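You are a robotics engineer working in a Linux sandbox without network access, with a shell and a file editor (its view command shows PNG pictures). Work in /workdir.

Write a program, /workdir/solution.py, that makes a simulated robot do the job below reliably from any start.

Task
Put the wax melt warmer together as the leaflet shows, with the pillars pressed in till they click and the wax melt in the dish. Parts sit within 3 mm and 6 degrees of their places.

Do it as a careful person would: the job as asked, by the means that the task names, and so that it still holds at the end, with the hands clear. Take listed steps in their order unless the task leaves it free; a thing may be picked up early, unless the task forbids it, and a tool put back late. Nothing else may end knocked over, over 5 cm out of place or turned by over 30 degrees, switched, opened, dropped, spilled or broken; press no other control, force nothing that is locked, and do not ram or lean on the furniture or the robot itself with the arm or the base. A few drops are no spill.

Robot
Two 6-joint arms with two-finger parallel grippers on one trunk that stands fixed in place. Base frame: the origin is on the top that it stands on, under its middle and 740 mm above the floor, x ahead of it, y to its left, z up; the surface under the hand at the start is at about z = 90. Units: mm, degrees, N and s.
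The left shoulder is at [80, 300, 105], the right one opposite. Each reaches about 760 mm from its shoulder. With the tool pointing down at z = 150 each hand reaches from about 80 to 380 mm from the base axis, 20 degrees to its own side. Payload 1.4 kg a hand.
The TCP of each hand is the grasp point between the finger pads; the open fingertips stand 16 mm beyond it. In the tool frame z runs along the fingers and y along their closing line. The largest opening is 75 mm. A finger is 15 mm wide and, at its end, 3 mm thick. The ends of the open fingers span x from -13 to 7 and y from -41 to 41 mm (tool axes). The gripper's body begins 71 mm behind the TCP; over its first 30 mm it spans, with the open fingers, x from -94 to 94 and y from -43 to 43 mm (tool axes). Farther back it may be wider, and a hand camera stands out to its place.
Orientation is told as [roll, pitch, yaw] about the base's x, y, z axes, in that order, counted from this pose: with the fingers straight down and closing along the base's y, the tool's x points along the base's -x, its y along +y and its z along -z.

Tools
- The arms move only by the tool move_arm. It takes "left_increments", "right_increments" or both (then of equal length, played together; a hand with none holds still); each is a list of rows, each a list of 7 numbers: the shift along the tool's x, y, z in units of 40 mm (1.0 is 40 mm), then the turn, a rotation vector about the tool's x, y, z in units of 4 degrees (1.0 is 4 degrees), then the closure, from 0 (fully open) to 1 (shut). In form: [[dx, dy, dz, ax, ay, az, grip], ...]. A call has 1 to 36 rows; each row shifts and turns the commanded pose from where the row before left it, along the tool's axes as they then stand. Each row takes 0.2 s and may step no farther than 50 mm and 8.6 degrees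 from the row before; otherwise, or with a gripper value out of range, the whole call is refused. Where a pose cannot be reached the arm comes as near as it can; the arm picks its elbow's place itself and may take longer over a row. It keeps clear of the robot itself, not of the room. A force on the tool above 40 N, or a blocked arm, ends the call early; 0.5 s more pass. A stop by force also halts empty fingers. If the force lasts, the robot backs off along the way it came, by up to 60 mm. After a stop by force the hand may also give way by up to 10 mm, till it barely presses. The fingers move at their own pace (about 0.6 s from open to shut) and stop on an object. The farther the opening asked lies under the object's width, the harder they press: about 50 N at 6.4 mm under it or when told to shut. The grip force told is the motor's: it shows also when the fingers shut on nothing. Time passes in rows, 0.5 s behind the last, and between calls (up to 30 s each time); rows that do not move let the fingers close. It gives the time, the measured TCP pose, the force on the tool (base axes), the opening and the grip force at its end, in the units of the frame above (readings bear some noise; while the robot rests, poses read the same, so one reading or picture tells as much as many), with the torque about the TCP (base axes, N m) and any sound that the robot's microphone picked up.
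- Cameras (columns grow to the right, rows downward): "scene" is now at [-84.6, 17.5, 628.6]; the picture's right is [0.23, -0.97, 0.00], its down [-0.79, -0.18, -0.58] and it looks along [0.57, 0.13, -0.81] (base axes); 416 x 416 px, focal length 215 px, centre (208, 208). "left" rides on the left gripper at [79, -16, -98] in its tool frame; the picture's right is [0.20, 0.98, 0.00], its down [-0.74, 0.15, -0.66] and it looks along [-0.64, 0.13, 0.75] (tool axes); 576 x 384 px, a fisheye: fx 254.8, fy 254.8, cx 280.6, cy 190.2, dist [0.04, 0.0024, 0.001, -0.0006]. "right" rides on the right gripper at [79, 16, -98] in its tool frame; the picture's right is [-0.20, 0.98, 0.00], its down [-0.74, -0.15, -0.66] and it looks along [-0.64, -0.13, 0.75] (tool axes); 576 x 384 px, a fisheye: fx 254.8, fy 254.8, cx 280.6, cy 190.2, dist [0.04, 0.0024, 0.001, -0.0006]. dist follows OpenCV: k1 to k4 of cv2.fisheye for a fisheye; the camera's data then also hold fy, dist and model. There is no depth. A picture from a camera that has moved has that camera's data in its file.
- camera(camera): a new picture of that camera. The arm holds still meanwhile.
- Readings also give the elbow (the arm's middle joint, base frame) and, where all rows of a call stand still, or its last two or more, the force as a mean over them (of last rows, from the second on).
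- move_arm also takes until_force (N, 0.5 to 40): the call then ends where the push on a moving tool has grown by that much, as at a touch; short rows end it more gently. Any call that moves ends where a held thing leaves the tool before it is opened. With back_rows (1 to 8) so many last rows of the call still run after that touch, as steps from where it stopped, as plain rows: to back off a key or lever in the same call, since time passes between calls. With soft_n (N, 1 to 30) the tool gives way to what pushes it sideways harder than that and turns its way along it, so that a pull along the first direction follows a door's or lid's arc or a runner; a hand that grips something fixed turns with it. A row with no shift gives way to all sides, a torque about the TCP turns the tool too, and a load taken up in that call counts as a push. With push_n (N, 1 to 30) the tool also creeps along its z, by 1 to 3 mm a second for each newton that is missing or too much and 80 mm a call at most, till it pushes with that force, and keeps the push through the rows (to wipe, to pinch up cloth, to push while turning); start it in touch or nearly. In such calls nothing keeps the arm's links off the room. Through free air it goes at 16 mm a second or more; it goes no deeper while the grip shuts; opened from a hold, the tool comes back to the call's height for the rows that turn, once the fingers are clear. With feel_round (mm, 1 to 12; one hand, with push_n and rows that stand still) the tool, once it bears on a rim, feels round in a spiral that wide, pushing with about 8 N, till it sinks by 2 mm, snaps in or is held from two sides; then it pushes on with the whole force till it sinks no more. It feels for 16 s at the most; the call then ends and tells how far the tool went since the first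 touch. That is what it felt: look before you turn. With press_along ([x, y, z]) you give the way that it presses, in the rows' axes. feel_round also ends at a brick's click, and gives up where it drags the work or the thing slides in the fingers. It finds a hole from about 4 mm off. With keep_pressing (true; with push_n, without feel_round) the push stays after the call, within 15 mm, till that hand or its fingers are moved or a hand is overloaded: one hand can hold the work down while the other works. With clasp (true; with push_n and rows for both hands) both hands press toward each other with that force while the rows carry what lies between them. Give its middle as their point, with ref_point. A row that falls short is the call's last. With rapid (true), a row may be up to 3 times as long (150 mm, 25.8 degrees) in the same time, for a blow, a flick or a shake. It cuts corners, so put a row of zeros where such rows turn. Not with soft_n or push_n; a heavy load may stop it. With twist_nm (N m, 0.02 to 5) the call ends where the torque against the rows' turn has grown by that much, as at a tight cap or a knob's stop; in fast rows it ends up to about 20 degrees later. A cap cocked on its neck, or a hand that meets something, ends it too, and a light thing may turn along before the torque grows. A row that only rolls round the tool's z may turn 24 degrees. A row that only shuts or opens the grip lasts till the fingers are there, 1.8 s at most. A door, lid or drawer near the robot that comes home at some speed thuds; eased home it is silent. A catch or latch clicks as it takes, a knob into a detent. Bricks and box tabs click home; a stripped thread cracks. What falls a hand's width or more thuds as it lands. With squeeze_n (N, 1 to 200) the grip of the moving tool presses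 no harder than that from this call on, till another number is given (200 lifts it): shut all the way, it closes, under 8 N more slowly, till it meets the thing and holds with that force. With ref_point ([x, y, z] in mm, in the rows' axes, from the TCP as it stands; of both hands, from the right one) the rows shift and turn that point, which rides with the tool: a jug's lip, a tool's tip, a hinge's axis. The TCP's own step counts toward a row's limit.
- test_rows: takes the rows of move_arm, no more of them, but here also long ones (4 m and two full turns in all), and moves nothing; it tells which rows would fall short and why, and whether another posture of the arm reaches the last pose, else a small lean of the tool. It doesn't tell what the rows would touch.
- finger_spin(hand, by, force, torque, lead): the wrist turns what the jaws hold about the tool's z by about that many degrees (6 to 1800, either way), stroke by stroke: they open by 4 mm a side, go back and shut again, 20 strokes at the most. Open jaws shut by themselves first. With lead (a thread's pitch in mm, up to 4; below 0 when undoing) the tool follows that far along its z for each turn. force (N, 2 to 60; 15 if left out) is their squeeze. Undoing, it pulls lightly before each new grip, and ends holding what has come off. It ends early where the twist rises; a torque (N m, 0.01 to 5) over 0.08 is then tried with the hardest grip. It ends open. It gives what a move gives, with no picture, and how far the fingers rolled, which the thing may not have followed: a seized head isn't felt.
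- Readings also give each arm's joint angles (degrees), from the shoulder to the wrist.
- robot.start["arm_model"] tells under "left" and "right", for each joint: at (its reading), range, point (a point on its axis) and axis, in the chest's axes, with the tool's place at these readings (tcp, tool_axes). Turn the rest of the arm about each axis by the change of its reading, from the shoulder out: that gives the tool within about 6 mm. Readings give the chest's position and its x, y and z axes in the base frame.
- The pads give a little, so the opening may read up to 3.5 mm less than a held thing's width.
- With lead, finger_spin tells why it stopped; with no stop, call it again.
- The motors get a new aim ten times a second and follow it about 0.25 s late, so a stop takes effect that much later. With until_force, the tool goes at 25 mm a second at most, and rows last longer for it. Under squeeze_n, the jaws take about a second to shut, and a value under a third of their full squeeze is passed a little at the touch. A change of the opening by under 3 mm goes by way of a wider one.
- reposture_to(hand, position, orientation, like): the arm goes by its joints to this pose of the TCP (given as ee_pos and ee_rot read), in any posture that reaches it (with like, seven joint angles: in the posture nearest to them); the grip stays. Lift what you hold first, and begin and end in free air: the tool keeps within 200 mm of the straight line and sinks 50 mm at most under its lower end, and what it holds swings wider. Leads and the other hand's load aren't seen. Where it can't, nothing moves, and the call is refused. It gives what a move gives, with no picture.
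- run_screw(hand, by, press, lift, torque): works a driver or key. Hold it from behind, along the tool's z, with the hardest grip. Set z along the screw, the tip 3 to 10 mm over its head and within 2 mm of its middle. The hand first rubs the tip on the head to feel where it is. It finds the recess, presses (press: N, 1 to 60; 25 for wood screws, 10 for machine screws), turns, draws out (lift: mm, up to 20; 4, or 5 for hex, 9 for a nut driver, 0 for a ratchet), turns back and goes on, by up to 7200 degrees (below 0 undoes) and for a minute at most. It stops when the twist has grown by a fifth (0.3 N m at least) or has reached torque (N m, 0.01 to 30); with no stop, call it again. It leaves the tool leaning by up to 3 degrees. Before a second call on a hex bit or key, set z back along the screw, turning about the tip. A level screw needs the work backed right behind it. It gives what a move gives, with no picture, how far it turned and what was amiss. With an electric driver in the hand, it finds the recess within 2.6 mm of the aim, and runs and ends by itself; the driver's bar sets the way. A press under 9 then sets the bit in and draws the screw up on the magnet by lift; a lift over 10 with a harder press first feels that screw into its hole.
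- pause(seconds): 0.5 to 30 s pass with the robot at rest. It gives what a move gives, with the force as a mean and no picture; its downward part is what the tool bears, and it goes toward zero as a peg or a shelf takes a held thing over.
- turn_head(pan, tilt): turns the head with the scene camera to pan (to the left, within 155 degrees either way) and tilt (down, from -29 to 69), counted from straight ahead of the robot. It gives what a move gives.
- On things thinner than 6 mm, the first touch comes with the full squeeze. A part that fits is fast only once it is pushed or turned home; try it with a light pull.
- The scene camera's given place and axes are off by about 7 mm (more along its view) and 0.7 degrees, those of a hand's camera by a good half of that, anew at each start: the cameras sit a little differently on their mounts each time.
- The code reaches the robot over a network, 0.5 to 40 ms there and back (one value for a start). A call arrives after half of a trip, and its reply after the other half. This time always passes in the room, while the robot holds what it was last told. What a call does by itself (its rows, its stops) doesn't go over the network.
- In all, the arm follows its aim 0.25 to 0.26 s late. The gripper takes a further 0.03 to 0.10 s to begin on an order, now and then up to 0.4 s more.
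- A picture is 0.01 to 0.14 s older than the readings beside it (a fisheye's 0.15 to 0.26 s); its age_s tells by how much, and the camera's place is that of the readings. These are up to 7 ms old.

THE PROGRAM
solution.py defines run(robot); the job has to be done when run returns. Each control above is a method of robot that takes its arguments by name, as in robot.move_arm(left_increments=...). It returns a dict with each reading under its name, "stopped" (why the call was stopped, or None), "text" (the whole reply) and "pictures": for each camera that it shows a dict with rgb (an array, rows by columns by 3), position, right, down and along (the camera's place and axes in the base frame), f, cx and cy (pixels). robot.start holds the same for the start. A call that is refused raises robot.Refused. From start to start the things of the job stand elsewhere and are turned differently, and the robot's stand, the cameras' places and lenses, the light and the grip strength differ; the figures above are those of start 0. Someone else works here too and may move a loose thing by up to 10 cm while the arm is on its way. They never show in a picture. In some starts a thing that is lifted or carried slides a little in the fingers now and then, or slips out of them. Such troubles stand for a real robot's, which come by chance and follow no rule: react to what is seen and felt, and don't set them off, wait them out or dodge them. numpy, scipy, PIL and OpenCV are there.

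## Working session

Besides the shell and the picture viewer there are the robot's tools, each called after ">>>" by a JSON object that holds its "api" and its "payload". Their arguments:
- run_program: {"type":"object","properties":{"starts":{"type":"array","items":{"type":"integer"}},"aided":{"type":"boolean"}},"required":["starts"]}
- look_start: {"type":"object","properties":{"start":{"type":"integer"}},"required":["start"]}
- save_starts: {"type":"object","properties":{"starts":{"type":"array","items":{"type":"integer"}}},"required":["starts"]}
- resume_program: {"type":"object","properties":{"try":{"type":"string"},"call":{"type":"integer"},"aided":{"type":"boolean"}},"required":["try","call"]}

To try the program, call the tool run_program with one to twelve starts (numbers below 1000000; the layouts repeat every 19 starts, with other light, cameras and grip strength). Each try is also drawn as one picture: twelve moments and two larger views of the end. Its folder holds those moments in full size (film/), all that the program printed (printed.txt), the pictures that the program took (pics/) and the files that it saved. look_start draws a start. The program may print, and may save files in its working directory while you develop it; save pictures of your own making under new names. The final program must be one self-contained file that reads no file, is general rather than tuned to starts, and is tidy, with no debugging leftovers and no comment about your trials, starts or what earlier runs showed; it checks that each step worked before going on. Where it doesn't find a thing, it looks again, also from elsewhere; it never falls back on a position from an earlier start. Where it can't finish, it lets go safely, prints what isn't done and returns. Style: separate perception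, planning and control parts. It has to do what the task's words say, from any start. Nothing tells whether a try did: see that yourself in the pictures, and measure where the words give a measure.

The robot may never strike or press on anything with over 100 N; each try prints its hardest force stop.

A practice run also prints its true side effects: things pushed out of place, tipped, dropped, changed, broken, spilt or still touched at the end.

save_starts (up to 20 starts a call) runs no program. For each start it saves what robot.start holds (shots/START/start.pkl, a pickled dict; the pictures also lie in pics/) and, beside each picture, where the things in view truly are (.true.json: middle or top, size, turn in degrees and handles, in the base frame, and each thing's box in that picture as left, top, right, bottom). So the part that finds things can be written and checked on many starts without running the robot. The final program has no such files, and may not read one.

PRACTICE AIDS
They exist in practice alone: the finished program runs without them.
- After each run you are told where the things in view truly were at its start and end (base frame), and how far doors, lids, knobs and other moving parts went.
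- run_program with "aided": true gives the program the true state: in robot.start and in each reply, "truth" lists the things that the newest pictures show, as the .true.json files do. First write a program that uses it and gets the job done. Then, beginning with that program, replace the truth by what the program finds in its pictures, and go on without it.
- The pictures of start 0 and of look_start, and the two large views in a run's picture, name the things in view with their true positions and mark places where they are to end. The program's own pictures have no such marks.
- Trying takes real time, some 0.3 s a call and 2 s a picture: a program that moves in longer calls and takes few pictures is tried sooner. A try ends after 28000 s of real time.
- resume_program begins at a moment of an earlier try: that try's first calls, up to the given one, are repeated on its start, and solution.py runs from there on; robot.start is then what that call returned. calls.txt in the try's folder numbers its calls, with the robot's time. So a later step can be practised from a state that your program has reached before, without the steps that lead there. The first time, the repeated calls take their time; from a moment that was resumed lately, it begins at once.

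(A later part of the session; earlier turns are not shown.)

```bash
cd /workdir && cat src/h_job.py
```

```text
# ======================================================================================
# The job
# ======================================================================================

class Assembler:
    """Works through the leaflet's steps. After any trouble it looks at the whole table again."""

    MOST_TROUBLES, MOST_MOVES, MOST_CORRECTIONS = 12, 40, 3
    # The stations of a survey: an arm, the azimuth of its lookout, and the camera that takes a picture.
    ROUND = (("right", 0.0, None), ("left", 85.0, "scene"), ("left", 50.0, "left"), ("left", 10.0, "left"),
             ("left", -25.0, "left"), ("left", -60.0, "left"), ("left", -10.0, "scene"),
             ("right", 50.0, "right"), ("right", 10.0, "right"))
    PARKING = {"left": (10.0, 45.0, 85.0, -20.0), "right": (0.0, -25.0, 25.0, 50.0)}

    def __init__(self, robot):
        self.link, self.losses = Link(robot), {}
        self.arms = {side: Arm(self.link, side, self.losses) for side in SIDES}
        models = {side: arm.model for side, arm in self.arms.items()}
        self.scene_camera = SceneCamera()
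        self.world = World([*models.values(), self.scene_camera])
        self.dispatcher = Dispatcher(self.world, models)
        self.finger_views = dict.fromkeys(SIDES, 0)
        self.working, self.fruitless, self.corrections = "left", 0, 0

    # ---- Looking ----

    def look(self, arm=None):
        """A new view from an arm's hand, or from the head."""
        name = arm.side if arm else "scene"
        (arm or self.arms[self.working]).settle()
        view = View(self.link.call("camera", camera=name)["pictures"][name])
        view.camera = arm.model if arm else self.scene_camera
        if arm:
            arm.told = view.told_pose @ inverse(arm.model.told_mount)
            view.joints = arm.joints
            if arm.opening > 70.0 and self.finger_views[name] < 4:
                self.finger_views[name] += self.world.sight_fingers(view, arm.opening)
            opening = arm.opening + (3.0 if arm.load else 0.0)
            view.fingers = [solid.placed(inverse(arm.model.mount)) for solid in hand_solids(opening)]
        self.world.place(view)
        others = FIXED_SOLIDS + self.other_arms(arm)
        view.blockers = view.fingers + [solid.placed(inverse(view.pose)) for solid in others]
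        if arm and arm.load:
            self.world.sight_held(view, arm.load)
            view.blockers.append(arm.load.shape.solid().placed(inverse(arm.model.mount) @ arm.load.pose))
        return view

    def locate(self, arm, thing):
        view = self.look(arm)
        if not self.world.locate(view, thing):
            if thing.shape in SEATS:
                self.lose(thing)
            raise Trouble(f"the {thing.shape.name} is not where it was")
        return view

    def lose(self, part):
        self.losses[part.shape] = part.middle
        self.world.remove(part)

    def missing(self):
        """The shapes of which the table and the hands hold fewer than there are."""
        held = [arm.load.shape for arm in self.arms.values() if arm.load]
        return [shape for shape in (BASE, RACK, *SEATS)
                if held.count(shape) + len(self.world.parts(shape)) < max(STEPS.count(shape), 1)]

    def survey(self):
        """Looks over the table from all round, and from other places for as long as something is missing."""
        for arm in self.arms.values():
            self.rise(arm)
        shift, radius = ((0.0, 190.0), (-16.0, 260.0), (14.0, 225.0))[self.fruitless % 3]
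        views = []
        for side, azimuth, camera in self.ROUND:
            with suppress(Trouble):
                arm = self.arms[side]
                self.travel(arm, self.lookout(arm, azimuth + shift, radius if camera == side else 190.0))
                if camera:
                    views.append(self.look(self.arms.get(camera)))
        for view in views:
            if view.joints is None and SILL not in self.world.things:
                self.world.find_sill(view)
        leniency = 1.0 + 0.4 * min(self.fruitless, 2)
        for shape in (LEAFLET, RING, BASE, RACK, MELT, DISH, TEALIGHT):
            thing = self.world.things.get(shape)
            sought = shape is LEAFLET or (shape in self.missing() and shape not in self.losses)
            if not thing.tumbled if thing else sought:
                self.world.take_stock(views, shape, leniency)
        for shape in self.missing():
            if shape in self.losses and shape not in self.world.things:
                self.hunt(shape, [view for view in views if view.joints is not None], leniency)
        self.fruitless += bool(self.missing())

    def peer(self, arm, aims):
        """Views from near by. Each aim is a point to look at and a twist of the hand."""
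        views = []
        for point, twist in aims:
            with suppress(Trouble):
                self.face(arm, point, twist + (0.0, 25.0, -25.0)[self.fruitless % 3])
                views.append(self.look(arm))
                self.world.sight_landmarks(views[-1])
        with suppress(Trouble):
            self.park(arm, [point for point, _ in aims])
        return views

    def hunt(self, shape, views, leniency):
        """Looks for a lost part with both hands: round where it was last, and at its seat."""
        lost, stand = self.losses[shape] * (1.0, 1.0, 0.0), self.world.things.get(BASE)
        at_seat = [(apply(stand.pose @ SEATS[shape][0], shape.middle), 0.0)] if stand else []
        near, far = sorted(self.arms.values(), key=lambda arm: np.linalg.norm(lost - shoulder(arm.side)))
        views = views + self.peer(far, [(lost, 0.0)] + at_seat)
        views += self.peer(near, [(lost, twist) for twist in (-55.0, 0.0, 55.0)] + at_seat)
        self.world.hunt(views, shape, lost, leniency)

    # ---- Moving ----

    def other_arms(self, arm):
        return [solid for other in self.arms.values() if other is not arm for solid in other.solids()]

    def planner(self, arm):
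        load = (arm.load.shape, arm.load.pose) if arm.load else None
        return Planner(arm.model, self.world.solids() + FIXED_SOLIDS + self.other_arms(arm), arm.opening, load)

    def travel(self, arm, goal):
        path = self.planner(arm).route(arm.pose, goal)
        if path is None:
            arm.model.refused.append(goal)
            raise Trouble(f"there is no clear way for the {arm.side} hand")
        if len(path) > 1:
            arm.follow(path[1:])

    def face(self, arm, point, twist):
        tool = self.planner(arm).viewpoint(point, twist)
        if tool is None:
            raise Trouble(f"the {arm.side} hand finds no place to look from")
        self.travel(arm, tool)

    def lookout(self, arm, azimuth, radius=190.0):
        planner = self.planner(arm)
        for pitch, height in ((11.0, 80.0), (18.0, 80.0), (22.0, 110.0)):
            position = shoulder(arm.side) + radius * direction(azimuth) + (0, 0, height)
            tool = pose(position, hand_rotation(azimuth, pitch))
            if planner.reaches(tool) and planner.room(tool, True) > planner.LEAST_ROOM:
                return tool
        raise Trouble(f"there is no room for the {arm.side} hand")

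    def rise(self, arm):
        """Lifts a hand out of its work and above all that may stand on the table."""
        planner = self.planner(arm)
        with suppress(Trouble):
            if arm.pose[2, 3] < 155.0 and planner.reaches(raised(arm.pose, 25.0)):
                arm.lift(25.0)
        with suppress(Trouble):
            perch = planner.perch(arm.pose, planner.radius(arm.pose[:3, 3]), 162.0)
            if arm.pose[2, 3] < 155.0 and perch is not None:
                self.travel(arm, perch)
        if not arm.load and arm.opening < 70.0:
            arm.open_to(FULL_OPENING)

    def park(self, arm, points):
        """Takes an arm to a lookout that is well away from where the work goes on."""
        def gap(tool):
            return min(min(np.linalg.norm((tool[:3, 3] - point)[:2]) for point in points), 300.0)

        places = [arm.pose] if arm.pose[2, 3] > 175.0 and self.planner(arm).radius(arm.pose[:3, 3]) < 200.0 else []
        for azimuth in self.PARKING[arm.side]:
            with suppress(Trouble):
                places.append(self.lookout(arm, azimuth))
        if places:
            self.travel(arm, max(places, key=gap))

    # ---- Taking ----

    def hover(self, arm, part, target):
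        """Brings the open hand over a part, wherever that turns out to be. Gives the way to take it."""
        grip, planned_for, way = GRIPS[part.shape], None, None
        for _ in range(8):
            place = part.place
            change = way and step_between(planned_for, place if part.shape.period else spun_like(place, planned_for))
            if not way or np.linalg.norm(change[:3]) > 12.0 or np.linalg.norm(change[3:]) > (10.0, 4.0)[part.tumbled]:
                way, planned_for = self.dispatcher.transfer(arm.model, part, target)[1], place
                if way is None:
                    raise Trouble(f"the {part.shape.name} is out of the {arm.side} hand's reach")
                arm.open_to(grip.opening_for(part, way.skew))
                self.travel(arm, backed(grip.tool(place, way), APPROACH))
            else:
                above = backed(grip.tool(place, way), APPROACH)
                if np.linalg.norm(above[:3, 3] - arm.pose[:3, 3]) < 4.0:
                    return way
                arm.follow([above])
            self.locate(arm, part.holder or part)
        raise Trouble(f"the hand does not come to rest over the {part.shape.name}")

    def take(self, arm, part, target):
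        """Grips and lifts a part. If the fingers slide up on it, they let it go again to take a new hold."""
        grip, way = GRIPS[part.shape], self.hover(arm, part, target)
        for distance in (12.0, 0.0):
            aimed_at, tool = part.middle, grip.tool(part.place, way)
            if arm.follow([backed(tool, distance)], pace=8.0, **({"until_force": 20.0} if part.tumbled else {})):
                arm.model.refused.append(tool)
                raise Trouble(f"something is in the way of the fingers at the {part.shape.name}")
            self.world.locate(self.look(arm), part.holder or part)
            if np.linalg.norm(part.middle - aimed_at) > 8.0:
                raise Trouble(f"the {part.shape.name} has moved")
        held = grip.held(arm.pose, part.place)
        arm.shut(grip.squeeze)
        if abs(arm.opening - grip.width) > 4.5:
            arm.open_to(grip.opening_for(part))
            self.lose(part)
            raise Trouble(f"the fingers missed the {part.shape.name}")
        arm.load = Load(part.shape, held, arm.opening)
        self.world.remove(part)
        arm.lift(grip.lift)
        self.look(arm)
        risen = (arm.pose @ arm.load.pose - part.place)[2, 3]
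        if risen < 0.4 * grip.lift and not part.tumbled:
            arm.lower(raised(arm.pose, -max(risen, 0.0) - 1.0), 11.0)
            self.let_go(arm, part)

    # ---- Setting ----

    @staticmethod
    def over(arm, seat, height):
        """The tool's pose that holds the load at a height over its seat."""
        return raised(seat.place, height) @ inverse(arm.load.pose)

    def offset(self, arm, seat):
        """Looks how far the load lies from its seat: sideways, and above it."""
        self.locate(arm, seat.holder)
        step = step_between(seat.place, arm.pose @ arm.load.pose)
        twist = np.radians(abs(step[5])) * HOLE_CIRCLE if seat.shape.period else 0.0
        return max(np.hypot(step[0], step[1]), twist), step[2]

    def bring(self, arm, target):
        """Carries the load to well above its target. Gives the tool's pose that would set it there."""
        tool, cost = self.dispatcher.setting(arm.model, arm.load.pose, target)
        if not np.isfinite(cost):
            raise Trouble(f"the place of the {target.shape.name} is out of the {arm.side} hand's reach")
        target.pose = target.pose @ inverse(target.place) @ spun_like(target.place, tool @ arm.load.pose)
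        self.travel(arm, raised(tool, GRIPS[target.shape].headroom))
        return tool

    def line_up(self, arm, seat):
        """Brings the load to rest just over its seat."""
        grip = GRIPS[seat.shape]
        for _ in range(5):
            self.bring(arm, seat)
            aside = self.offset(arm, seat)[0]
            for height in (grip.entry + 3.5, 3.5)[:2 - grip.guided]:
                for _ in range(4):
                    if aside > 12.0:
                        break
                    arm.edge_to(self.over(arm, seat, height))
                    aside = self.offset(arm, seat)[0]
                    if aside < 0.9:
                        break
            if aside < 2.5:
                return
        raise Trouble(f"the {seat.shape.name} does not come to rest over its place")

    def set_home(self, arm, seat):
        """Lowers the load, and presses a pillar till it clicks. Tells whether it is down."""
        grip, clicks, to_click = GRIPS[seat.shape], self.link.clicks, seat.shape is PILLAR
        for force in (11.0, 18.0, 25.0, 34.0) if to_click else (11.0, 18.0):
            arm.lower(self.over(arm, seat, -force / 3.0 if force > 20.0 else -2.0), force)
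            arm.settle()
            if to_click and self.link.clicks > clicks:
                return True
            aside, above = self.offset(arm, seat)
            if aside > 2 * grip.play + 4.0 or above > grip.entry - 1.0 or (above < 2.2 and not to_click):
                break
        return (to_click and self.link.clicks > clicks) or (-5.0 < above < 2.8 and aside < grip.play)

    def let_go(self, arm, target):
        grip = GRIPS[target.shape]
        self.world.add(target)
        arm.open_to(min(arm.opening + grip.release, FULL_OPENING))
        arm.follow([raised(arm.pose, grip.lift), backed(raised(arm.pose, grip.lift), 25.0)], pace=10.0)

    def put(self, arm, seat):
        arm.load.tries += 1
        for _ in range(3):
            self.line_up(arm, seat)
            if self.set_home(arm, seat):
                break
            arm.lift(GRIPS[seat.shape].headroom - (arm.pose @ arm.load.pose)[2, 3] + seat.place[2, 3])
        else:
            raise Trouble(f"the {seat.shape.name} does not go into its place")
        seat.seated = True
        with suppress(Trouble):
            self.let_go(arm, seat)
        self.check(arm, seat)

    def lay_down(self, arm, stop):
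        """Sets the load on the table, to be taken again from there."""
        self.bring(arm, stop)
        self.look(arm)
        arm.lower(raised(self.bring(arm, stop), -3.0), 11.0)
        self.let_go(arm, stop)
        self.locate(arm, stop)

    def inspect(self, arm, part):
        """The pose on the base of a part that was let go, seen from where the hand is or else from round about."""
        views = []
        for twist in (None, 0.0, -45.0, 45.0):
            with suppress(Trouble):
                if twist is not None:
                    self.face(arm, part.middle, twist)
                views.append(self.locate(arm, part.holder))
                found = self.world.sight_member(views[-1], part)
                if found is not None:
                    return found
        if len(views) > 1:
            self.lose(part)
        raise Trouble(f"the {part.shape.name} does not show in its place")

    def check(self, arm, part):
        """Looks whether a part sits right in its place. If not, it is left to be taken again."""
        found = self.inspect(arm, part)
        error = step_between(part.pose, found)
        amiss = np.hypot(*error[:2]) > (1.7 if part.shape is MELT else 3.0) or abs(error[2]) > 2.8 or tilt_of(found) > 5.0
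        if amiss and self.corrections < self.MOST_CORRECTIONS:
            self.corrections += 1
            part.seated, part.pose = False, found
        elif part.shape is not PILLAR:
            part.pose = shifted(part.pose, np.r_[(found - part.pose)[:2, 3], 0.0])

    # ---- The whole job ----

    def steps_left(self):
        left = list(STEPS)
        for shape in SEATS:
            for part in self.world.parts(shape):
                if part.seated:
                    left.remove(shape)
        return left

    def next_move(self):
        """Takes the next part, unless a hand still holds it, and sets it down."""
        arm, shape = self.arms[self.working], self.steps_left()[0]
        if BASE not in self.world.things:
            raise Trouble(f"the {BASE.name} is not to be found")
        if arm.load:
            target = self.dispatcher.target_for_load(arm.side, arm.load, arm.load.tries < 3)
            if target is None:
                raise Trouble(f"there is no place for the {shape.name}")
        else:
            if all(part.seated for part in self.world.parts(shape)):
                raise Trouble(f"the {shape.name} is not to be found")
            move = self.dispatcher.next_move(shape, self.working)
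            if move is None:
                if shape in self.world.things:
                    self.lose(self.world.things[shape])
                raise Trouble(f"the {shape.name} or its place is out of reach")
            self.working, part, target = move
            arm = self.arms[self.working]
            for other in self.arms.values():
                if other is not arm:
                    self.park(other, [part.place[:3, 3], target.place[:3, 3]])
            self.take(arm, part, target)
        if arm.load:
            (self.put if target.holder else self.lay_down)(arm, target)

    def withdraw(self):
        """Sets down what a hand still holds, and takes the hands away."""
        arm = self.arms[self.working]
        if arm.load:
            with suppress(Trouble):
                target = self.dispatcher.target_for_load(arm.side, arm.load, False)
                if target:
                    self.lay_down(arm, target)
        if arm.load:
            with suppress(Trouble):
                arm.lower(raised(arm.pose, -(arm.pose @ arm.load.pose)[2, 3]), 11.0)
            arm.open_to(arm.opening + 10.0)
        with suppress(Trouble):
            self.rise(arm)
            self.park(arm, [thing.pose[:3, 3] for thing in self.world.things.values() if thing.shape is BASE] or [np.zeros(3)])

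    def run(self):
        troubles, surveyed = 0, False
        for _ in range(self.MOST_MOVES):
            try:
                if not surveyed:
                    self.survey()
                    surveyed = True
                if not self.steps_left():
                    break
                self.next_move()
            except (Trouble, np.linalg.LinAlgError) as trouble:
                print(f"Trouble: {trouble}.")
                troubles, surveyed = troubles + 1, False
                if troubles > self.MOST_TROUBLES:
                    break
        self.withdraw()
        left = [shape.name for shape in self.steps_left()]
        print("Not put in place: " + ", ".join(left) + "." if left else "The warmer is put together.")


def run(robot):
    Assembler(robot).run()
```

```bash
cd /workdir && cat src/e_world.py
```

```text
# ======================================================================================
# Perception: what stands where
# ======================================================================================

class Thing:
    """A part or a piece of furniture. If it stands on a holder, its pose is told in the holder's frame.

    A tumbled part need not stand upright, nor on the table.
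    """

    def __init__(self, shape, where, holder=None, tumbled=False):
        self.shape, self.pose, self.holder, self.tumbled = shape, where, holder, tumbled
        self.members, self.spot, self.seated = [], None, False

    @property
    def place(self):
        return self.holder.pose @ self.pose if self.holder else self.pose

    @property
    def middle(self):
        return apply(self.place, self.shape.middle)

    def solids(self, without=None):
        return [part.shape.solid().placed(part.place) for part in [self] + self.members if part is not without]

    def edges(self, eye):
        """The edges of it and its members, in its frame, without those that they hide from each other."""
        parts = [(self.shape, np.eye(4))] + [(member.shape, member.pose) for member in self.members]
        solids = [shape.cover().placed(where) for shape, where in parts]
        rows = [self.shape.edges(eye, self.tumbled)]
        rows += [moved_edges(where, shape.in_seat(apply(inverse(where), eye))) for shape, where in parts[1:]]
        return np.vstack([own[~hidden(eye, own[:, :3], solids[:k] + solids[k + 1:], 1.5)]
                          for k, own in enumerate(rows)])


def unhidden(edges, solids, margin):
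    """A function that gives those edges of a shape that no solid hides. Poses and solids are in a camera's frame."""
    def edges_at(where):
        rows = edges(inverse(where)[:3, 3])
        return rows[~hidden(np.zeros(3), apply(where, rows[:, :3]), solids, margin)]
    return edges_at


def tinted(view, shape, points):
    """Tells at which points the view shows a shape's tint."""
    if shape.tint is None:
        return np.ones(len(points), bool)
    colours = view.colours(view.pixels(points))
    return colours @ shape.tint[:3] < colours.mean(1) * (shape.tint.sum() - 0.12)


def score_attitudes(view, edges_at, points, attitudes, spacing):
    """Tries edges at points in attitudes, which are poses about a point with x toward the eye.

    Gives for each point the best score, the attitude that has it, and the bearing of the eye.
    """
    to_camera, toward = inverse(view.pose), view.pose[:3, 3] - points
    pixel = np.percentile(np.linalg.norm(toward, axis=1), 30) / view.focal
    blur = float(np.clip(np.round(1.2 * spacing / pixel) / 2, 0.6, 4.0))
    bearings = np.degrees(np.arctan2(toward[:, 1], toward[:, 0]))
    facing = to_camera[:3, :3] @ Rotation.from_euler("z", bearings[:, None], degrees=True).as_matrix()
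    typical_eye = np.array([np.median(np.hypot(toward[:, 0], toward[:, 1])), 0.0, np.median(toward[:, 2])])
    scores = []
    for attitude in attitudes:
        rows = edges_at(apply(inverse(attitude), typical_eye))
        rows = moved_edges(attitude, rows[::len(rows) // 45 + 1])
        scores.append(edge_scores(view, rows, facing, apply(to_camera, points), blur))
    return np.max(scores, 0), np.argmax(scores, 0), bearings


def score_places(view, shape, centres):
    """How well a shape fits the view when it stands at each of centres, and its best yaw there."""
    scores, yaws = np.zeros(len(centres)), np.zeros(len(centres))
    tried = tinted(view, shape, centres + (0, 0, shape.height))
    if tried.any():
        attitudes = [upright(0, 0, 0, angle) for angle in shape.turns]
        scores[tried], best, bearings = score_attitudes(view, shape.outline, centres[tried], attitudes,
                                                        max(shape.spacing, shape.lever / 25.0))
        yaws[tried] = bearings + np.take(shape.turns, best)
    if shape is not LEAFLET:
        likely = scores > 0.1
        around = direction(np.arange(0.0, 360.0, 22.5)) * (shape.radius + 10.0) + shape.middle
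        scores[likely] *= np.minimum(view.bare(view.pixels(centres[likely, None] + around)).mean(1) / 0.75, 1.0)
    return scores, yaws


class Hunt:
    """Searches some views for a part that may lie anyhow: each view makes guesses, and all of them judge.

    The part rests on the table, or leans on something, or is caught off the table by other parts.
    """

    GUESSES, SHAKES, FARTHEST, LEAST_MERIT, SURE_MERIT = 2, 500, 480.0, 0.25, 0.42

    def __init__(self, views, shape, things):
        self.views, self.shape = views, shape
        self.solids = [solid for thing in things for solid in thing.solids()]
        self.catchers = [solid for thing in things if thing.shape not in (LEAFLET, SILL) for solid in thing.solids()]
        self.spacing = float(np.clip(shape.radius / 6.0, 3.5, 7.0))

    def best(self, centre, reach):
        """The merit and the pose of the best find near a point."""
        grid = square_grid(reach, self.spacing) + (centre[0], centre[1], 0.0)
        grid = grid[within_reach(grid) & (np.linalg.norm((grid - centre)[:, :2], axis=1) < reach)]
        finds = []
        for resting in (True, False):
            trials = [self._trial(grid, tilt, resting) for tilt in self.shape.tilts if tilt % 90 == 0 or not resting]
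            shaken = [(self._shake(guess, view, resting), view) for view in self.views for guess in self._guesses(view, trials)]
            for find, view in sorted(shaken, key=lambda entry: -entry[0][0])[:1]:
                standing = pose(apply(find[1], self.shape.middle) * (1.0, 1.0, 0.0))
                others = [find[1] @ self.shape.flip] + [standing, standing @ self.shape.flip] * resting
                finds += [find] + [self._shake(other, view, resting) for other in others]
        return max(finds, key=lambda find: find[0], default=(0.0, None))

    def _trial(self, grid, tilt, resting):
        """The attitudes of one tilt, and the places where the part's middle may then be."""
        shape, size = self.shape, max(self.shape.radius, self.shape.height / 2)
        swing = max(shape.radius, shape.height) / 2 * np.sin(np.radians(tilt))
        count = int(np.pi * swing / self.spacing * (2.0 if swing < 30.0 else 1.0)) + 1
        attitudes = [pose(rotation=turn(2, 360.0 * k / count) @ turn(1, tilt)) @ pose(-shape.middle) for k in range(count)]
        floor = -shape.lowest(attitudes[0])
        heights = [floor] if resting else np.arange(floor + 20.0 * (tilt % 90 == 0), 150.0, 30.0)
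        middles = np.vstack([grid + (0, 0, height) for height in heights])
        gaps = gaps_to(self.solids, middles)
        propped = np.where(middles[:, 2] > floor + 1.0, gaps_to(self.catchers, middles), gaps) < 0.8 * size
        return attitudes, middles[(gaps > 0.0) & (resting | propped)]

    def _guesses(self, view, trials):
        eye, around, tried = view.pose[:3, 3], self.solids + view.blockers_placed(), []
        for attitudes, middles in trials:
            middles = middles[view.shows(view.pixels(middles)) & (np.linalg.norm(middles - eye, axis=1) < self.FARTHEST)]
            middles = middles[tinted(view, self.shape, middles) & view.busy(middles, self.shape.radius + 5.0)]
            middles = middles[~hidden(eye, middles, around, 0.0)]
            if len(middles):
                scores, best, bearings = score_attitudes(view, lambda eye: self.shape.edges(eye, True), middles,
                                                         attitudes, self.spacing)
                tried += [(scores[k], middles[k], upright(*middles[k], bearings[k]) @ attitudes[best[k]])
                          for k in np.argsort(-scores)[:300] if scores[k] > 0.15]
        for _ in range(self.GUESSES):
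            if tried:
                _, middle, where = max(tried, key=lambda guess: guess[0])
                yield where
                aside = np.cross([guess[1] - eye for guess in tried], unit(middle - eye))
                tried = list(itertools.compress(tried, np.linalg.norm(aside, axis=1) > 0.7 * self.shape.radius + 8.0))

    def _shake(self, where, source, resting):
        """Shakes a pose ever less, on the table or along the line of sight. Gives its merit and where it settles."""
        random, shape, points = np.random.default_rng(0), self.shape, self.shape.points()
        ray = unit(apply(where, shape.middle) - source.pose[:3, 3])
        for size, blur in ((1.0, 2.5), (0.7, 2.0), (0.45, 1.5), (0.25, 1.5), (0.12, 1.5)):
            noise = random.normal(0.0, size, (self.SHAKES, 6))
            if resting:
                shifts, turns = noise[:, :3] * (5.0, 5.0, 0.5), np.outer(noise[:, 3], where[2, :3])
            else:
                shifts, turns = 2.5 * noise[:, :3] + np.outer(18.0 * noise[:, 5], ray), noise[:, 3:]
            turns = Rotation.from_rotvec(turns * (12.0, 12.0, 0.0), degrees=True)
            rotations, middles = where[:3, :3] @ turns.as_matrix(), apply(where, shape.middle) + shifts
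            positions = middles - rotations @ shape.middle
            sunk = np.maximum(-2.0 - positions[:, 2] - (rotations[:, 2] @ points.T).min(1), 0.0)
            scores = self._scores(where, rotations, positions, blur) - 0.03 * sunk
            best = np.argsort(scores)[-4:]
            where = pose(middles[best].mean(0), where[:3, :3] @ turns[best].mean().as_matrix()) @ pose(-shape.middle)
        gap = gaps_to(self.solids, apply(where, points)).min()
        propped = (gap if shape.lowest(where) < 12.0 else gaps_to(self.catchers, apply(where, points)).min()) < 6.0
        return float(scores.max()) * (0.5 if gap < -9.0 else 1.0 if resting else 0.88 if propped else 0.5), where

    def _scores(self, where, rotations, positions, blur):
        """How well poses near a given one meet all views, the nearer ones counting more."""
        total, weights = np.zeros(len(positions)), 0.3
        for view in self.views:
            eye, to_camera = view.pose[:3, 3], inverse(view.pose)
            rows = self.shape.edges(apply(inverse(where), eye), True)
            points = apply(where, rows[:, :3])
            shown = view.shows(view.pixels(points)) & ~hidden(eye, points, self.solids + view.blockers_placed(), 1.5)
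            if shown.sum() >= 10:
                weight, rows = shown.mean() * min(250.0 / np.linalg.norm(where[:3, 3] - eye), 1.0) ** 2, rows[shown]
                total += weight * edge_scores(view, rows[::len(rows) // 50 + 1], to_camera[:3, :3] @ rotations,
                                              apply(to_camera, positions), blur)
                weights += weight
        return total / weights


def within_reach(points):
    """Tells which points of the table lie before the robot and could be reached by an arm."""
    reach = np.min([np.linalg.norm(points[:, :2] - shoulder(side)[:2], axis=1) for side in SIDES], 0)
    return (reach > 70.0) & (reach < 680.0) & (points[:, 0] > 20.0) & (np.hypot(points[:, 0], points[:, 1]) > 70.0)


class World:
    """Keeps the things, finds them in views and learns the robot's errors from each sighting."""

    GOOD_SHARE, SURE_SHARE, GOOD_COUNT, MOST_SURPRISE = 0.55, 0.78, 16, 5.0

    def __init__(self, cameras):
        self.things, self.calibration = {}, Calibration(cameras)

    def solids(self, without=None):
        return [solid for thing in self.things.values() for solid in thing.solids(without)]

    def add(self, part):
        if part.holder:
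            part.holder.members.append(part)
        else:
            self.things[part.shape] = part

    def remove(self, part):
        if part.holder:
            part.holder.members.remove(part)
        else:
            del self.things[part.shape]

    def parts(self, shape):
        return [part for thing in self.things.values() for part in [thing] + thing.members if part.shape is shape]

    def place(self, view):
        view.pose = view.camera.place(view)[0]

    def sight_fingers(self, view, opening):
        """Learns from the open fingers in a view how the camera sits on its hand."""
        expected, covariance = self.calibration.expect(view, None)
        rows = finger_edges(inverse(expected)[:3, 3], opening)
        places = np.vstack([square_grid(10.0, 1.25) + (0, 0, depth) for depth in range(-15, 16, 3)]) + expected[:3, 3]
        scores = edge_scores(view, rows, np.broadcast_to(expected[:3, :3], (len(places), 3, 3)), places, 2.5)
        fit = Fit(view, lambda where: rows, expected, covariance, pose(places[scores.argmax()], expected[:3, :3]))
        if fit.share < 0.8 or fit.surprise > self.MOST_SURPRISE:
            return False
        self.calibration.add(view, None, fit)
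        return True

    def sight_held(self, view, load):
        """Fits a part in the fingers, also if it has slid or turned there. Gives the fit, if any."""
        shape, to_camera, carry = load.shape, inverse(view.camera.mount), adjoint(inverse(load.gripped))
        edges_at = unhidden(shape.edges, view.fingers + [solid.placed(inverse(view.pose)) for solid in self.solids()], 0.5)

        def fitted(expected, spread):
            return Fit(view, edges_at, expected, (carry * np.square(spread)) @ carry.T,
                       reaches=(3, 3, 2, 2), tolerance=shape.tolerance)

        def merit(fit):
            return fit.share - 0.012 * np.linalg.norm((fit.pose - still.pose)[:3] @ np.r_[shape.middle, 1.0])

        still = fit = fitted(to_camera @ load.gripped, load.spread)
        rows = edges_at(still.pose)
        inside = apply(view.pose @ still.pose, rows[:, :3] - 2.5 * rows[:, 6:9])
        stayed = shape.tint is not None and still.share > 0.4 and tinted(view, shape, inside).mean() > 0.78
        for far in (False, True):
            for guess in self._slips(view, load, edges_at, far):
                other = fitted(guess, load.spread * (1.0 + far))
                clear = other.count > 1.1 * still.count + 2 and other.share > (self.SURE_SHARE if far else 0.62)
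                if clear and merit(other) > merit(fit) and self._good(other):
                    fit = other
            if stayed or still.share > self.SURE_SHARE:
                break
        if not self._good(fit):
            return None
        load.pose = view.camera.mount @ fit.pose
        load.gripped = load.gripped if fit is still else load.pose
        return fit

    @staticmethod
    def _slips(view, load, edges_at, far):
        """The likeliest poses, in the camera's frame, of a part that sank and turned in the fingers a little or far."""
        to_camera, pinch = inverse(view.camera.mount), pose((0.0, 0.0, 10.0))
        down = -(view.pose @ to_camera)[2, :3] * (1.0, 0.0, 1.0)
        steps = np.array(list(itertools.product(np.arange(-3.0, 3.1), np.arange(-3.0, 3.1), np.arange(-14.0, 14.1))))
        sinks = np.arange(0.0, load.shape.height / 4 + 8.0, 7.0) * (-1.0 if load.borne else 1.0)
        tried = []
        for sink, angle in itertools.product(sinks, (0.0, -29.0, 29.0)) if far else itertools.product(sinks[:2], (0.0,)):
            slips = steps + (sink, 0.0, angle)
            slid = np.tile(pinch, (len(slips), 1, 1))
            slid[:, :3, :3] = Rotation.from_euler("y", slips[:, 2:], degrees=True).as_matrix()
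            slid[:, :3, 3] += np.outer(slips[:, 0], down) + np.outer(slips[:, 1], np.cross((0, 1, 0), down))
            seen = to_camera @ slid @ inverse(pinch) @ load.gripped
            rows = edges_at(seen[len(seen) // 2])
            if len(rows) >= 20:
                scores = edge_scores(view, rows, seen[:, :3, :3], seen[:, :3, 3], 1.0) - np.abs(slips) @ (0.003, 0.012, 0.003)
                tried.append((scores.max(), seen[scores.argmax()]))
        return [where for _, where in sorted(tried, key=lambda trial: -trial[0])[:5]]

    def sight_member(self, view, member):
        """Fits one member on its own, just after its holder was sighted. Gives its pose in the holder's frame."""
        to_camera = inverse(view.pose)
        around = [solid.placed(to_camera) for solid in self.solids(without=member)] + view.blockers
        middle = apply(to_camera @ member.place, (0.0, 0.0, member.shape.height - 1.0))
        around = [solid for solid in around if solid.distance(middle) > 0.0 or isinstance(solid, Cup)]
        edges_at, expected = unhidden(member.shape.in_seat, around, 1.5), to_camera @ member.place
        for start, spread in ((expected, (1.0, 1.0, 0.4, 0.4, 0.4, 1.0)),
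                              (self._slide(view, edges_at, expected, 10.0), (5.0, 5.0, 1.5, 2.0, 2.0, 2.0))):
            fit = Fit(view, edges_at, expected, np.diag(spread) ** 2, start, tolerance=member.shape.tolerance)
            if self._good(fit):
                return inverse(member.holder.pose) @ view.pose @ fit.pose
        return None

    def _good(self, fit):
        return fit.share >= self.GOOD_SHARE and fit.count >= self.GOOD_COUNT and fit.surprise <= self.MOST_SURPRISE

    def locate(self, view, thing):
        """Finds a thing in a view, where it was or wherever nearby it has been moved to."""
        if self.sight(view, thing):
            return True
        if thing.tumbled:
            others = [other for other in self.things.values() if other is not thing]
            hunt = Hunt([self.unexplained(view, thing)], thing.shape, others)
            merit, where = hunt.best(thing.middle, 120.0)
            return merit > Hunt.SURE_MERIT and bool(self.sight(view, thing, where))
        return bool(self.discover([view], thing.shape, 2.0, centre=thing.pose[:3, 3], reach=150.0, slack=0.0))

    def hunt(self, views, shape, centre, leniency):
        """Searches the views for a part that may lie anyhow: near a point, and in doubt all over the table."""
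        hunt = Hunt([self.unexplained(view) for view in views], shape, self.things.values())
        merit, where = hunt.best(centre, 200.0)
        if merit < Hunt.SURE_MERIT:
            farther, elsewhere = hunt.best(centre, 700.0)
            merit, where = (farther, elsewhere) if farther > merit + 0.06 else (merit, where)
        if merit * leniency >= Hunt.LEAST_MERIT:
            self.add(Thing(shape, where, tumbled=True))

    def unexplained(self, view, sought=None):
        """A view without the edges of the things whose places are known."""
        self.place(view)
        edges = [moved_edges(thing.pose, self.visible_edges(view, thing)(inverse(view.pose) @ thing.pose))
                 for thing in self.things.values() if thing is not sought]
        return view.without(np.vstack([np.zeros((0, 14))] + edges)[:, :3])

    def sight_landmarks(self, view):
        """Learns from the things at rest in a view where its camera is."""
        for thing in self.things.values():
            if thing.spot and not thing.tumbled and thing.shape is not LEAFLET and view.shows(view.pixels(thing.middle)):
                self.sight(view, thing)
                thing.pose = thing.spot.pose

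    def find_sill(self, view):
        """Searches a view for the edge of a window sill that runs aslant near the robot, and takes the nearest."""
        places = np.array([upright(0, 0, 0, angle) @ pose((offset, 0.0, 0.0))
                           for offset in np.arange(360.0, 540.0, 2.0) for angle in np.arange(-60.0, -29.0, 1.5)])
        seen = inverse(view.pose) @ places
        scores = edge_scores(view, SILL.outline(None), seen[:, :3, :3], seen[:, :3, 3], 1.0)
        if scores.max() > SILL.least_merit:
            self.add(Thing(SILL, places[np.argmax(scores - 0.002 * np.linalg.norm(places[:, :3, 3], axis=1))]))

    def take_stock(self, views, shape, leniency):
        """Finds a shape in views from all round: where it was, near there, or anywhere on the table."""
        views = [view for view in views if shape is not LEAFLET or view.joints is None]
        thing, found = self.things.get(shape), False
        if thing:
            nearest = sorted(views, key=lambda view: np.linalg.norm(view.pose[:3, 3] - thing.pose[:3, 3]))
            found = (sum(self.sight(view, thing) is not None for view in nearest) >= min(len(views) - 1, 2)
                     or self.discover(views, shape, 2.0, centre=thing.pose[:3, 3], reach=150.0, slack=shape.slack))
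        if not found:
            self.discover(views, shape, leniency, slack=shape.slack)
        for thing in self.things.values():
            thing.pose = thing.spot.pose if thing.spot else thing.pose

    def discover(self, views, shape, leniency=1.0, **region):
        """Searches the views for a shape and keeps the first find that bears a closer fit."""
        for merit, where in self.search(views, shape, **region):
            if merit * leniency < shape.least_merit:
                break
            thing = self.things.get(shape) or Thing(shape, where)
            if shape is RACK and shape not in self.things:
                thing.members = [Thing(PILLAR, slot, thing) for slot in RACK.slots]
            yaw = bearing(thing.pose[:2, 0])
            if len(shape.turns) > 1:
                yaw += wrap(bearing(where[:2, 0]) - yaw, shape.period)
            where = upright(where[0, 3], where[1, 3], 0.0, yaw)
            found = False
            for view in sorted(views, key=lambda view: np.linalg.norm(view.pose[:3, 3] - where[:3, 3])):
                found = self.sight(view, thing, None if found else where) is not None or found
            if found:
                self.things[shape], thing.pose = thing, thing.spot.pose if len(views) > 1 else thing.pose
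                return thing
        return None

    def search(self, views, shape, centre=(350.0, 50.0, 0.0), reach=560.0, slack=6.0):
        """The likeliest places of a shape on the table, over all views, as scores and poses."""
        grid = square_grid(reach, shape.spacing) + (centre[0], centre[1], 0.0)
        side, grow = int(round(len(grid) ** 0.5)), 2 * int(slack / shape.spacing) + 1
        others = [solid for thing in self.things.values() if thing.shape is not shape for solid in thing.solids()]
        free = np.flatnonzero(within_reach(grid))
        for solid in others:
            free = free[solid.distance(grid[free] + (0, 0, 4.0)) > -2.0]
        total, count, best, yaws, first, second = np.zeros((6, len(grid)))
        for view in views:
            self.place(view)
            tops = grid[free] + (0, 0, shape.height)
            shown = view.shows(view.pixels(tops))
            seen = free[shown][~hidden(view.pose[:3, 3], tops[shown], others + view.blockers_placed(), 2.0)]
            scores = np.zeros(len(grid))
            scores[seen], turned = score_places(view, shape, grid[seen])
            yaws[seen] = np.where(scores[seen] > best[seen], turned, yaws[seen])
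            best = np.maximum(best, scores)
            scores = cv2.dilate(scores.reshape(side, side), np.ones((grow, grow))).ravel()
            first, second = np.maximum(first, scores), np.maximum(second, np.minimum(first, scores))
            total[seen] += scores[seen]
            count[seen] += 1
        merit, found = (total / (count + 0.3) + np.where(count > 1, second, 0.7 * first)) / 2, []
        while len(found) < 4 and merit.max() > 0.1:
            away = np.linalg.norm(grid - grid[merit.argmax()], axis=1)
            index = np.argmax(np.where(away <= 1.5 * slack + shape.spacing, best, 0.0))
            found.append((float(merit.max()), upright(*grid[index], yaws[index])))
            merit[away < shape.radius + 2 * slack + 10.0] = 0.0
        return found

    def visible_edges(self, view, thing):
        """A function that gives the edges of a thing that the view can show at a pose in its frame."""
        to_camera = inverse(view.pose)
        solids = [solid.placed(to_camera) for other in self.things.values() if other is not thing
                  for solid in other.solids()]
        return unhidden(thing.edges, solids + view.blockers, 2.5)

    def sight(self, view, thing, guess=None):
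        """Fits a thing near its last place, or near guess, and notes where it is. Gives the fit, if any."""
        self.place(view)
        shape, edges_at = thing.shape, self.visible_edges(view, thing)
        known = thing.spot if guess is None else None
        spot = known or Spot(shape, thing.pose if guess is None else guess, 4.0, not thing.tumbled)
        expected, covariance = self.calibration.expect(view, spot)
        start = self._slide(view, edges_at, expected, np.clip(3 * np.sqrt(covariance[:3, :3].trace()), 6.0, 60.0))
        if start is None:
            return None
        if thing.tumbled:
            start = self._tumble(view, shape, edges_at, start)
        if shape.period:
            start = self._spin(view, thing, edges_at, start)
        aloft = thing.tumbled and shape.lowest(view.pose @ start) > 25.0
        spots = [known] * bool(known) + [Spot(shape, view.pose @ start)] * (not aloft)
        for spot in spots + [Spot(shape, view.pose @ start, 15.0, False)] * thing.tumbled:
            expected, covariance = self.calibration.expect(view, spot)
            fit = Fit(view, edges_at, expected, covariance, start if shape.period else spun_like(start, expected),
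                      tolerance=shape.tolerance)
            if self._good(fit):
                self.calibration.add(view, spot, fit)
                self.place(view)
                thing.spot, thing.pose = spot, view.pose @ fit.pose
                return fit
        return None

    @staticmethod
    def _slide(view, edges_at, where, reach):
        """Slides a pose over the table to where its edges meet the picture best."""
        rows = edges_at(where)
        if len(rows) < 12:
            return None
        pixel = np.linalg.norm(where[:3, 3]) / view.focal
        blur = 1.5 if reach < 15 * pixel else 2.5
        places = where[:3, 3] + square_grid(reach, max(blur * pixel * 0.8, reach / 25)) @ view.pose[:3, :3]
        scores = edge_scores(view, rows[::len(rows) // 120 + 1],
                             np.broadcast_to(where[:3, :3], (len(places), 3, 3)), places, blur)
        return pose(places[scores.argmax()], where[:3, :3])

    @staticmethod
    def _tumble(view, shape, edges_at, where):
        """Lets a pose tilt freely. A pillar, whose ends are alike from afar, is also tried end over end."""
        fits = [Fit(view, edges_at, start, np.diag([8.0, 8.0, 8.0, 10.0, 10.0, 0.1]) ** 2, reaches=(7, 6, 5, 4, 3, 2),
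                    tolerance=shape.tolerance) for start in (where, where @ shape.flip)[:1 + (shape is PILLAR)]]
        return max(fits, key=lambda fit: fit.count * (1.7 - 0.7 / max(fit.share, 0.1)) + 3.0 * (fit is fits[0])).pose

    @staticmethod
    def _spin(view, thing, edges_at, where):
        """Turns a pose to the yaw at which its edges meet the picture best."""
        if thing.shape in (BASE, RING):
            where = Fit(view, edges_at, where, np.diag([5.0, 5.0, 3.0, 1.0, 1.0, 0.1]) ** 2, reaches=(4, 3)).pose
        half = 60.0 if thing.shape in (BASE, RING) else 12.0
        eye = inverse(where)[:3, 3]
        rows = [thing.shape.marks(eye) if half > 12 else thing.shape.edges(eye)]
        rows += [moved_edges(member.pose, member.shape.edges(apply(inverse(member.pose), eye)))
                 for member in thing.members if member.shape is PILLAR]
        angles = np.arange(-half, half, 1.0)
        spins = where[:3, :3] @ Rotation.from_euler("z", angles[:, None], degrees=True).as_matrix()
        scores = edge_scores(view, np.vstack(rows), spins, np.broadcast_to(where[:3, 3], (len(angles), 3)), 1.0)
        spun = pose(where[:3, 3], spins[np.argmax(scores - 0.03 * np.abs(angles) / half)])
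        return max((spun, where), key=lambda at: edge_scores(view, edges_at(at), at[None, :3, :3], at[None, :3, 3], 1.0)[0])
```

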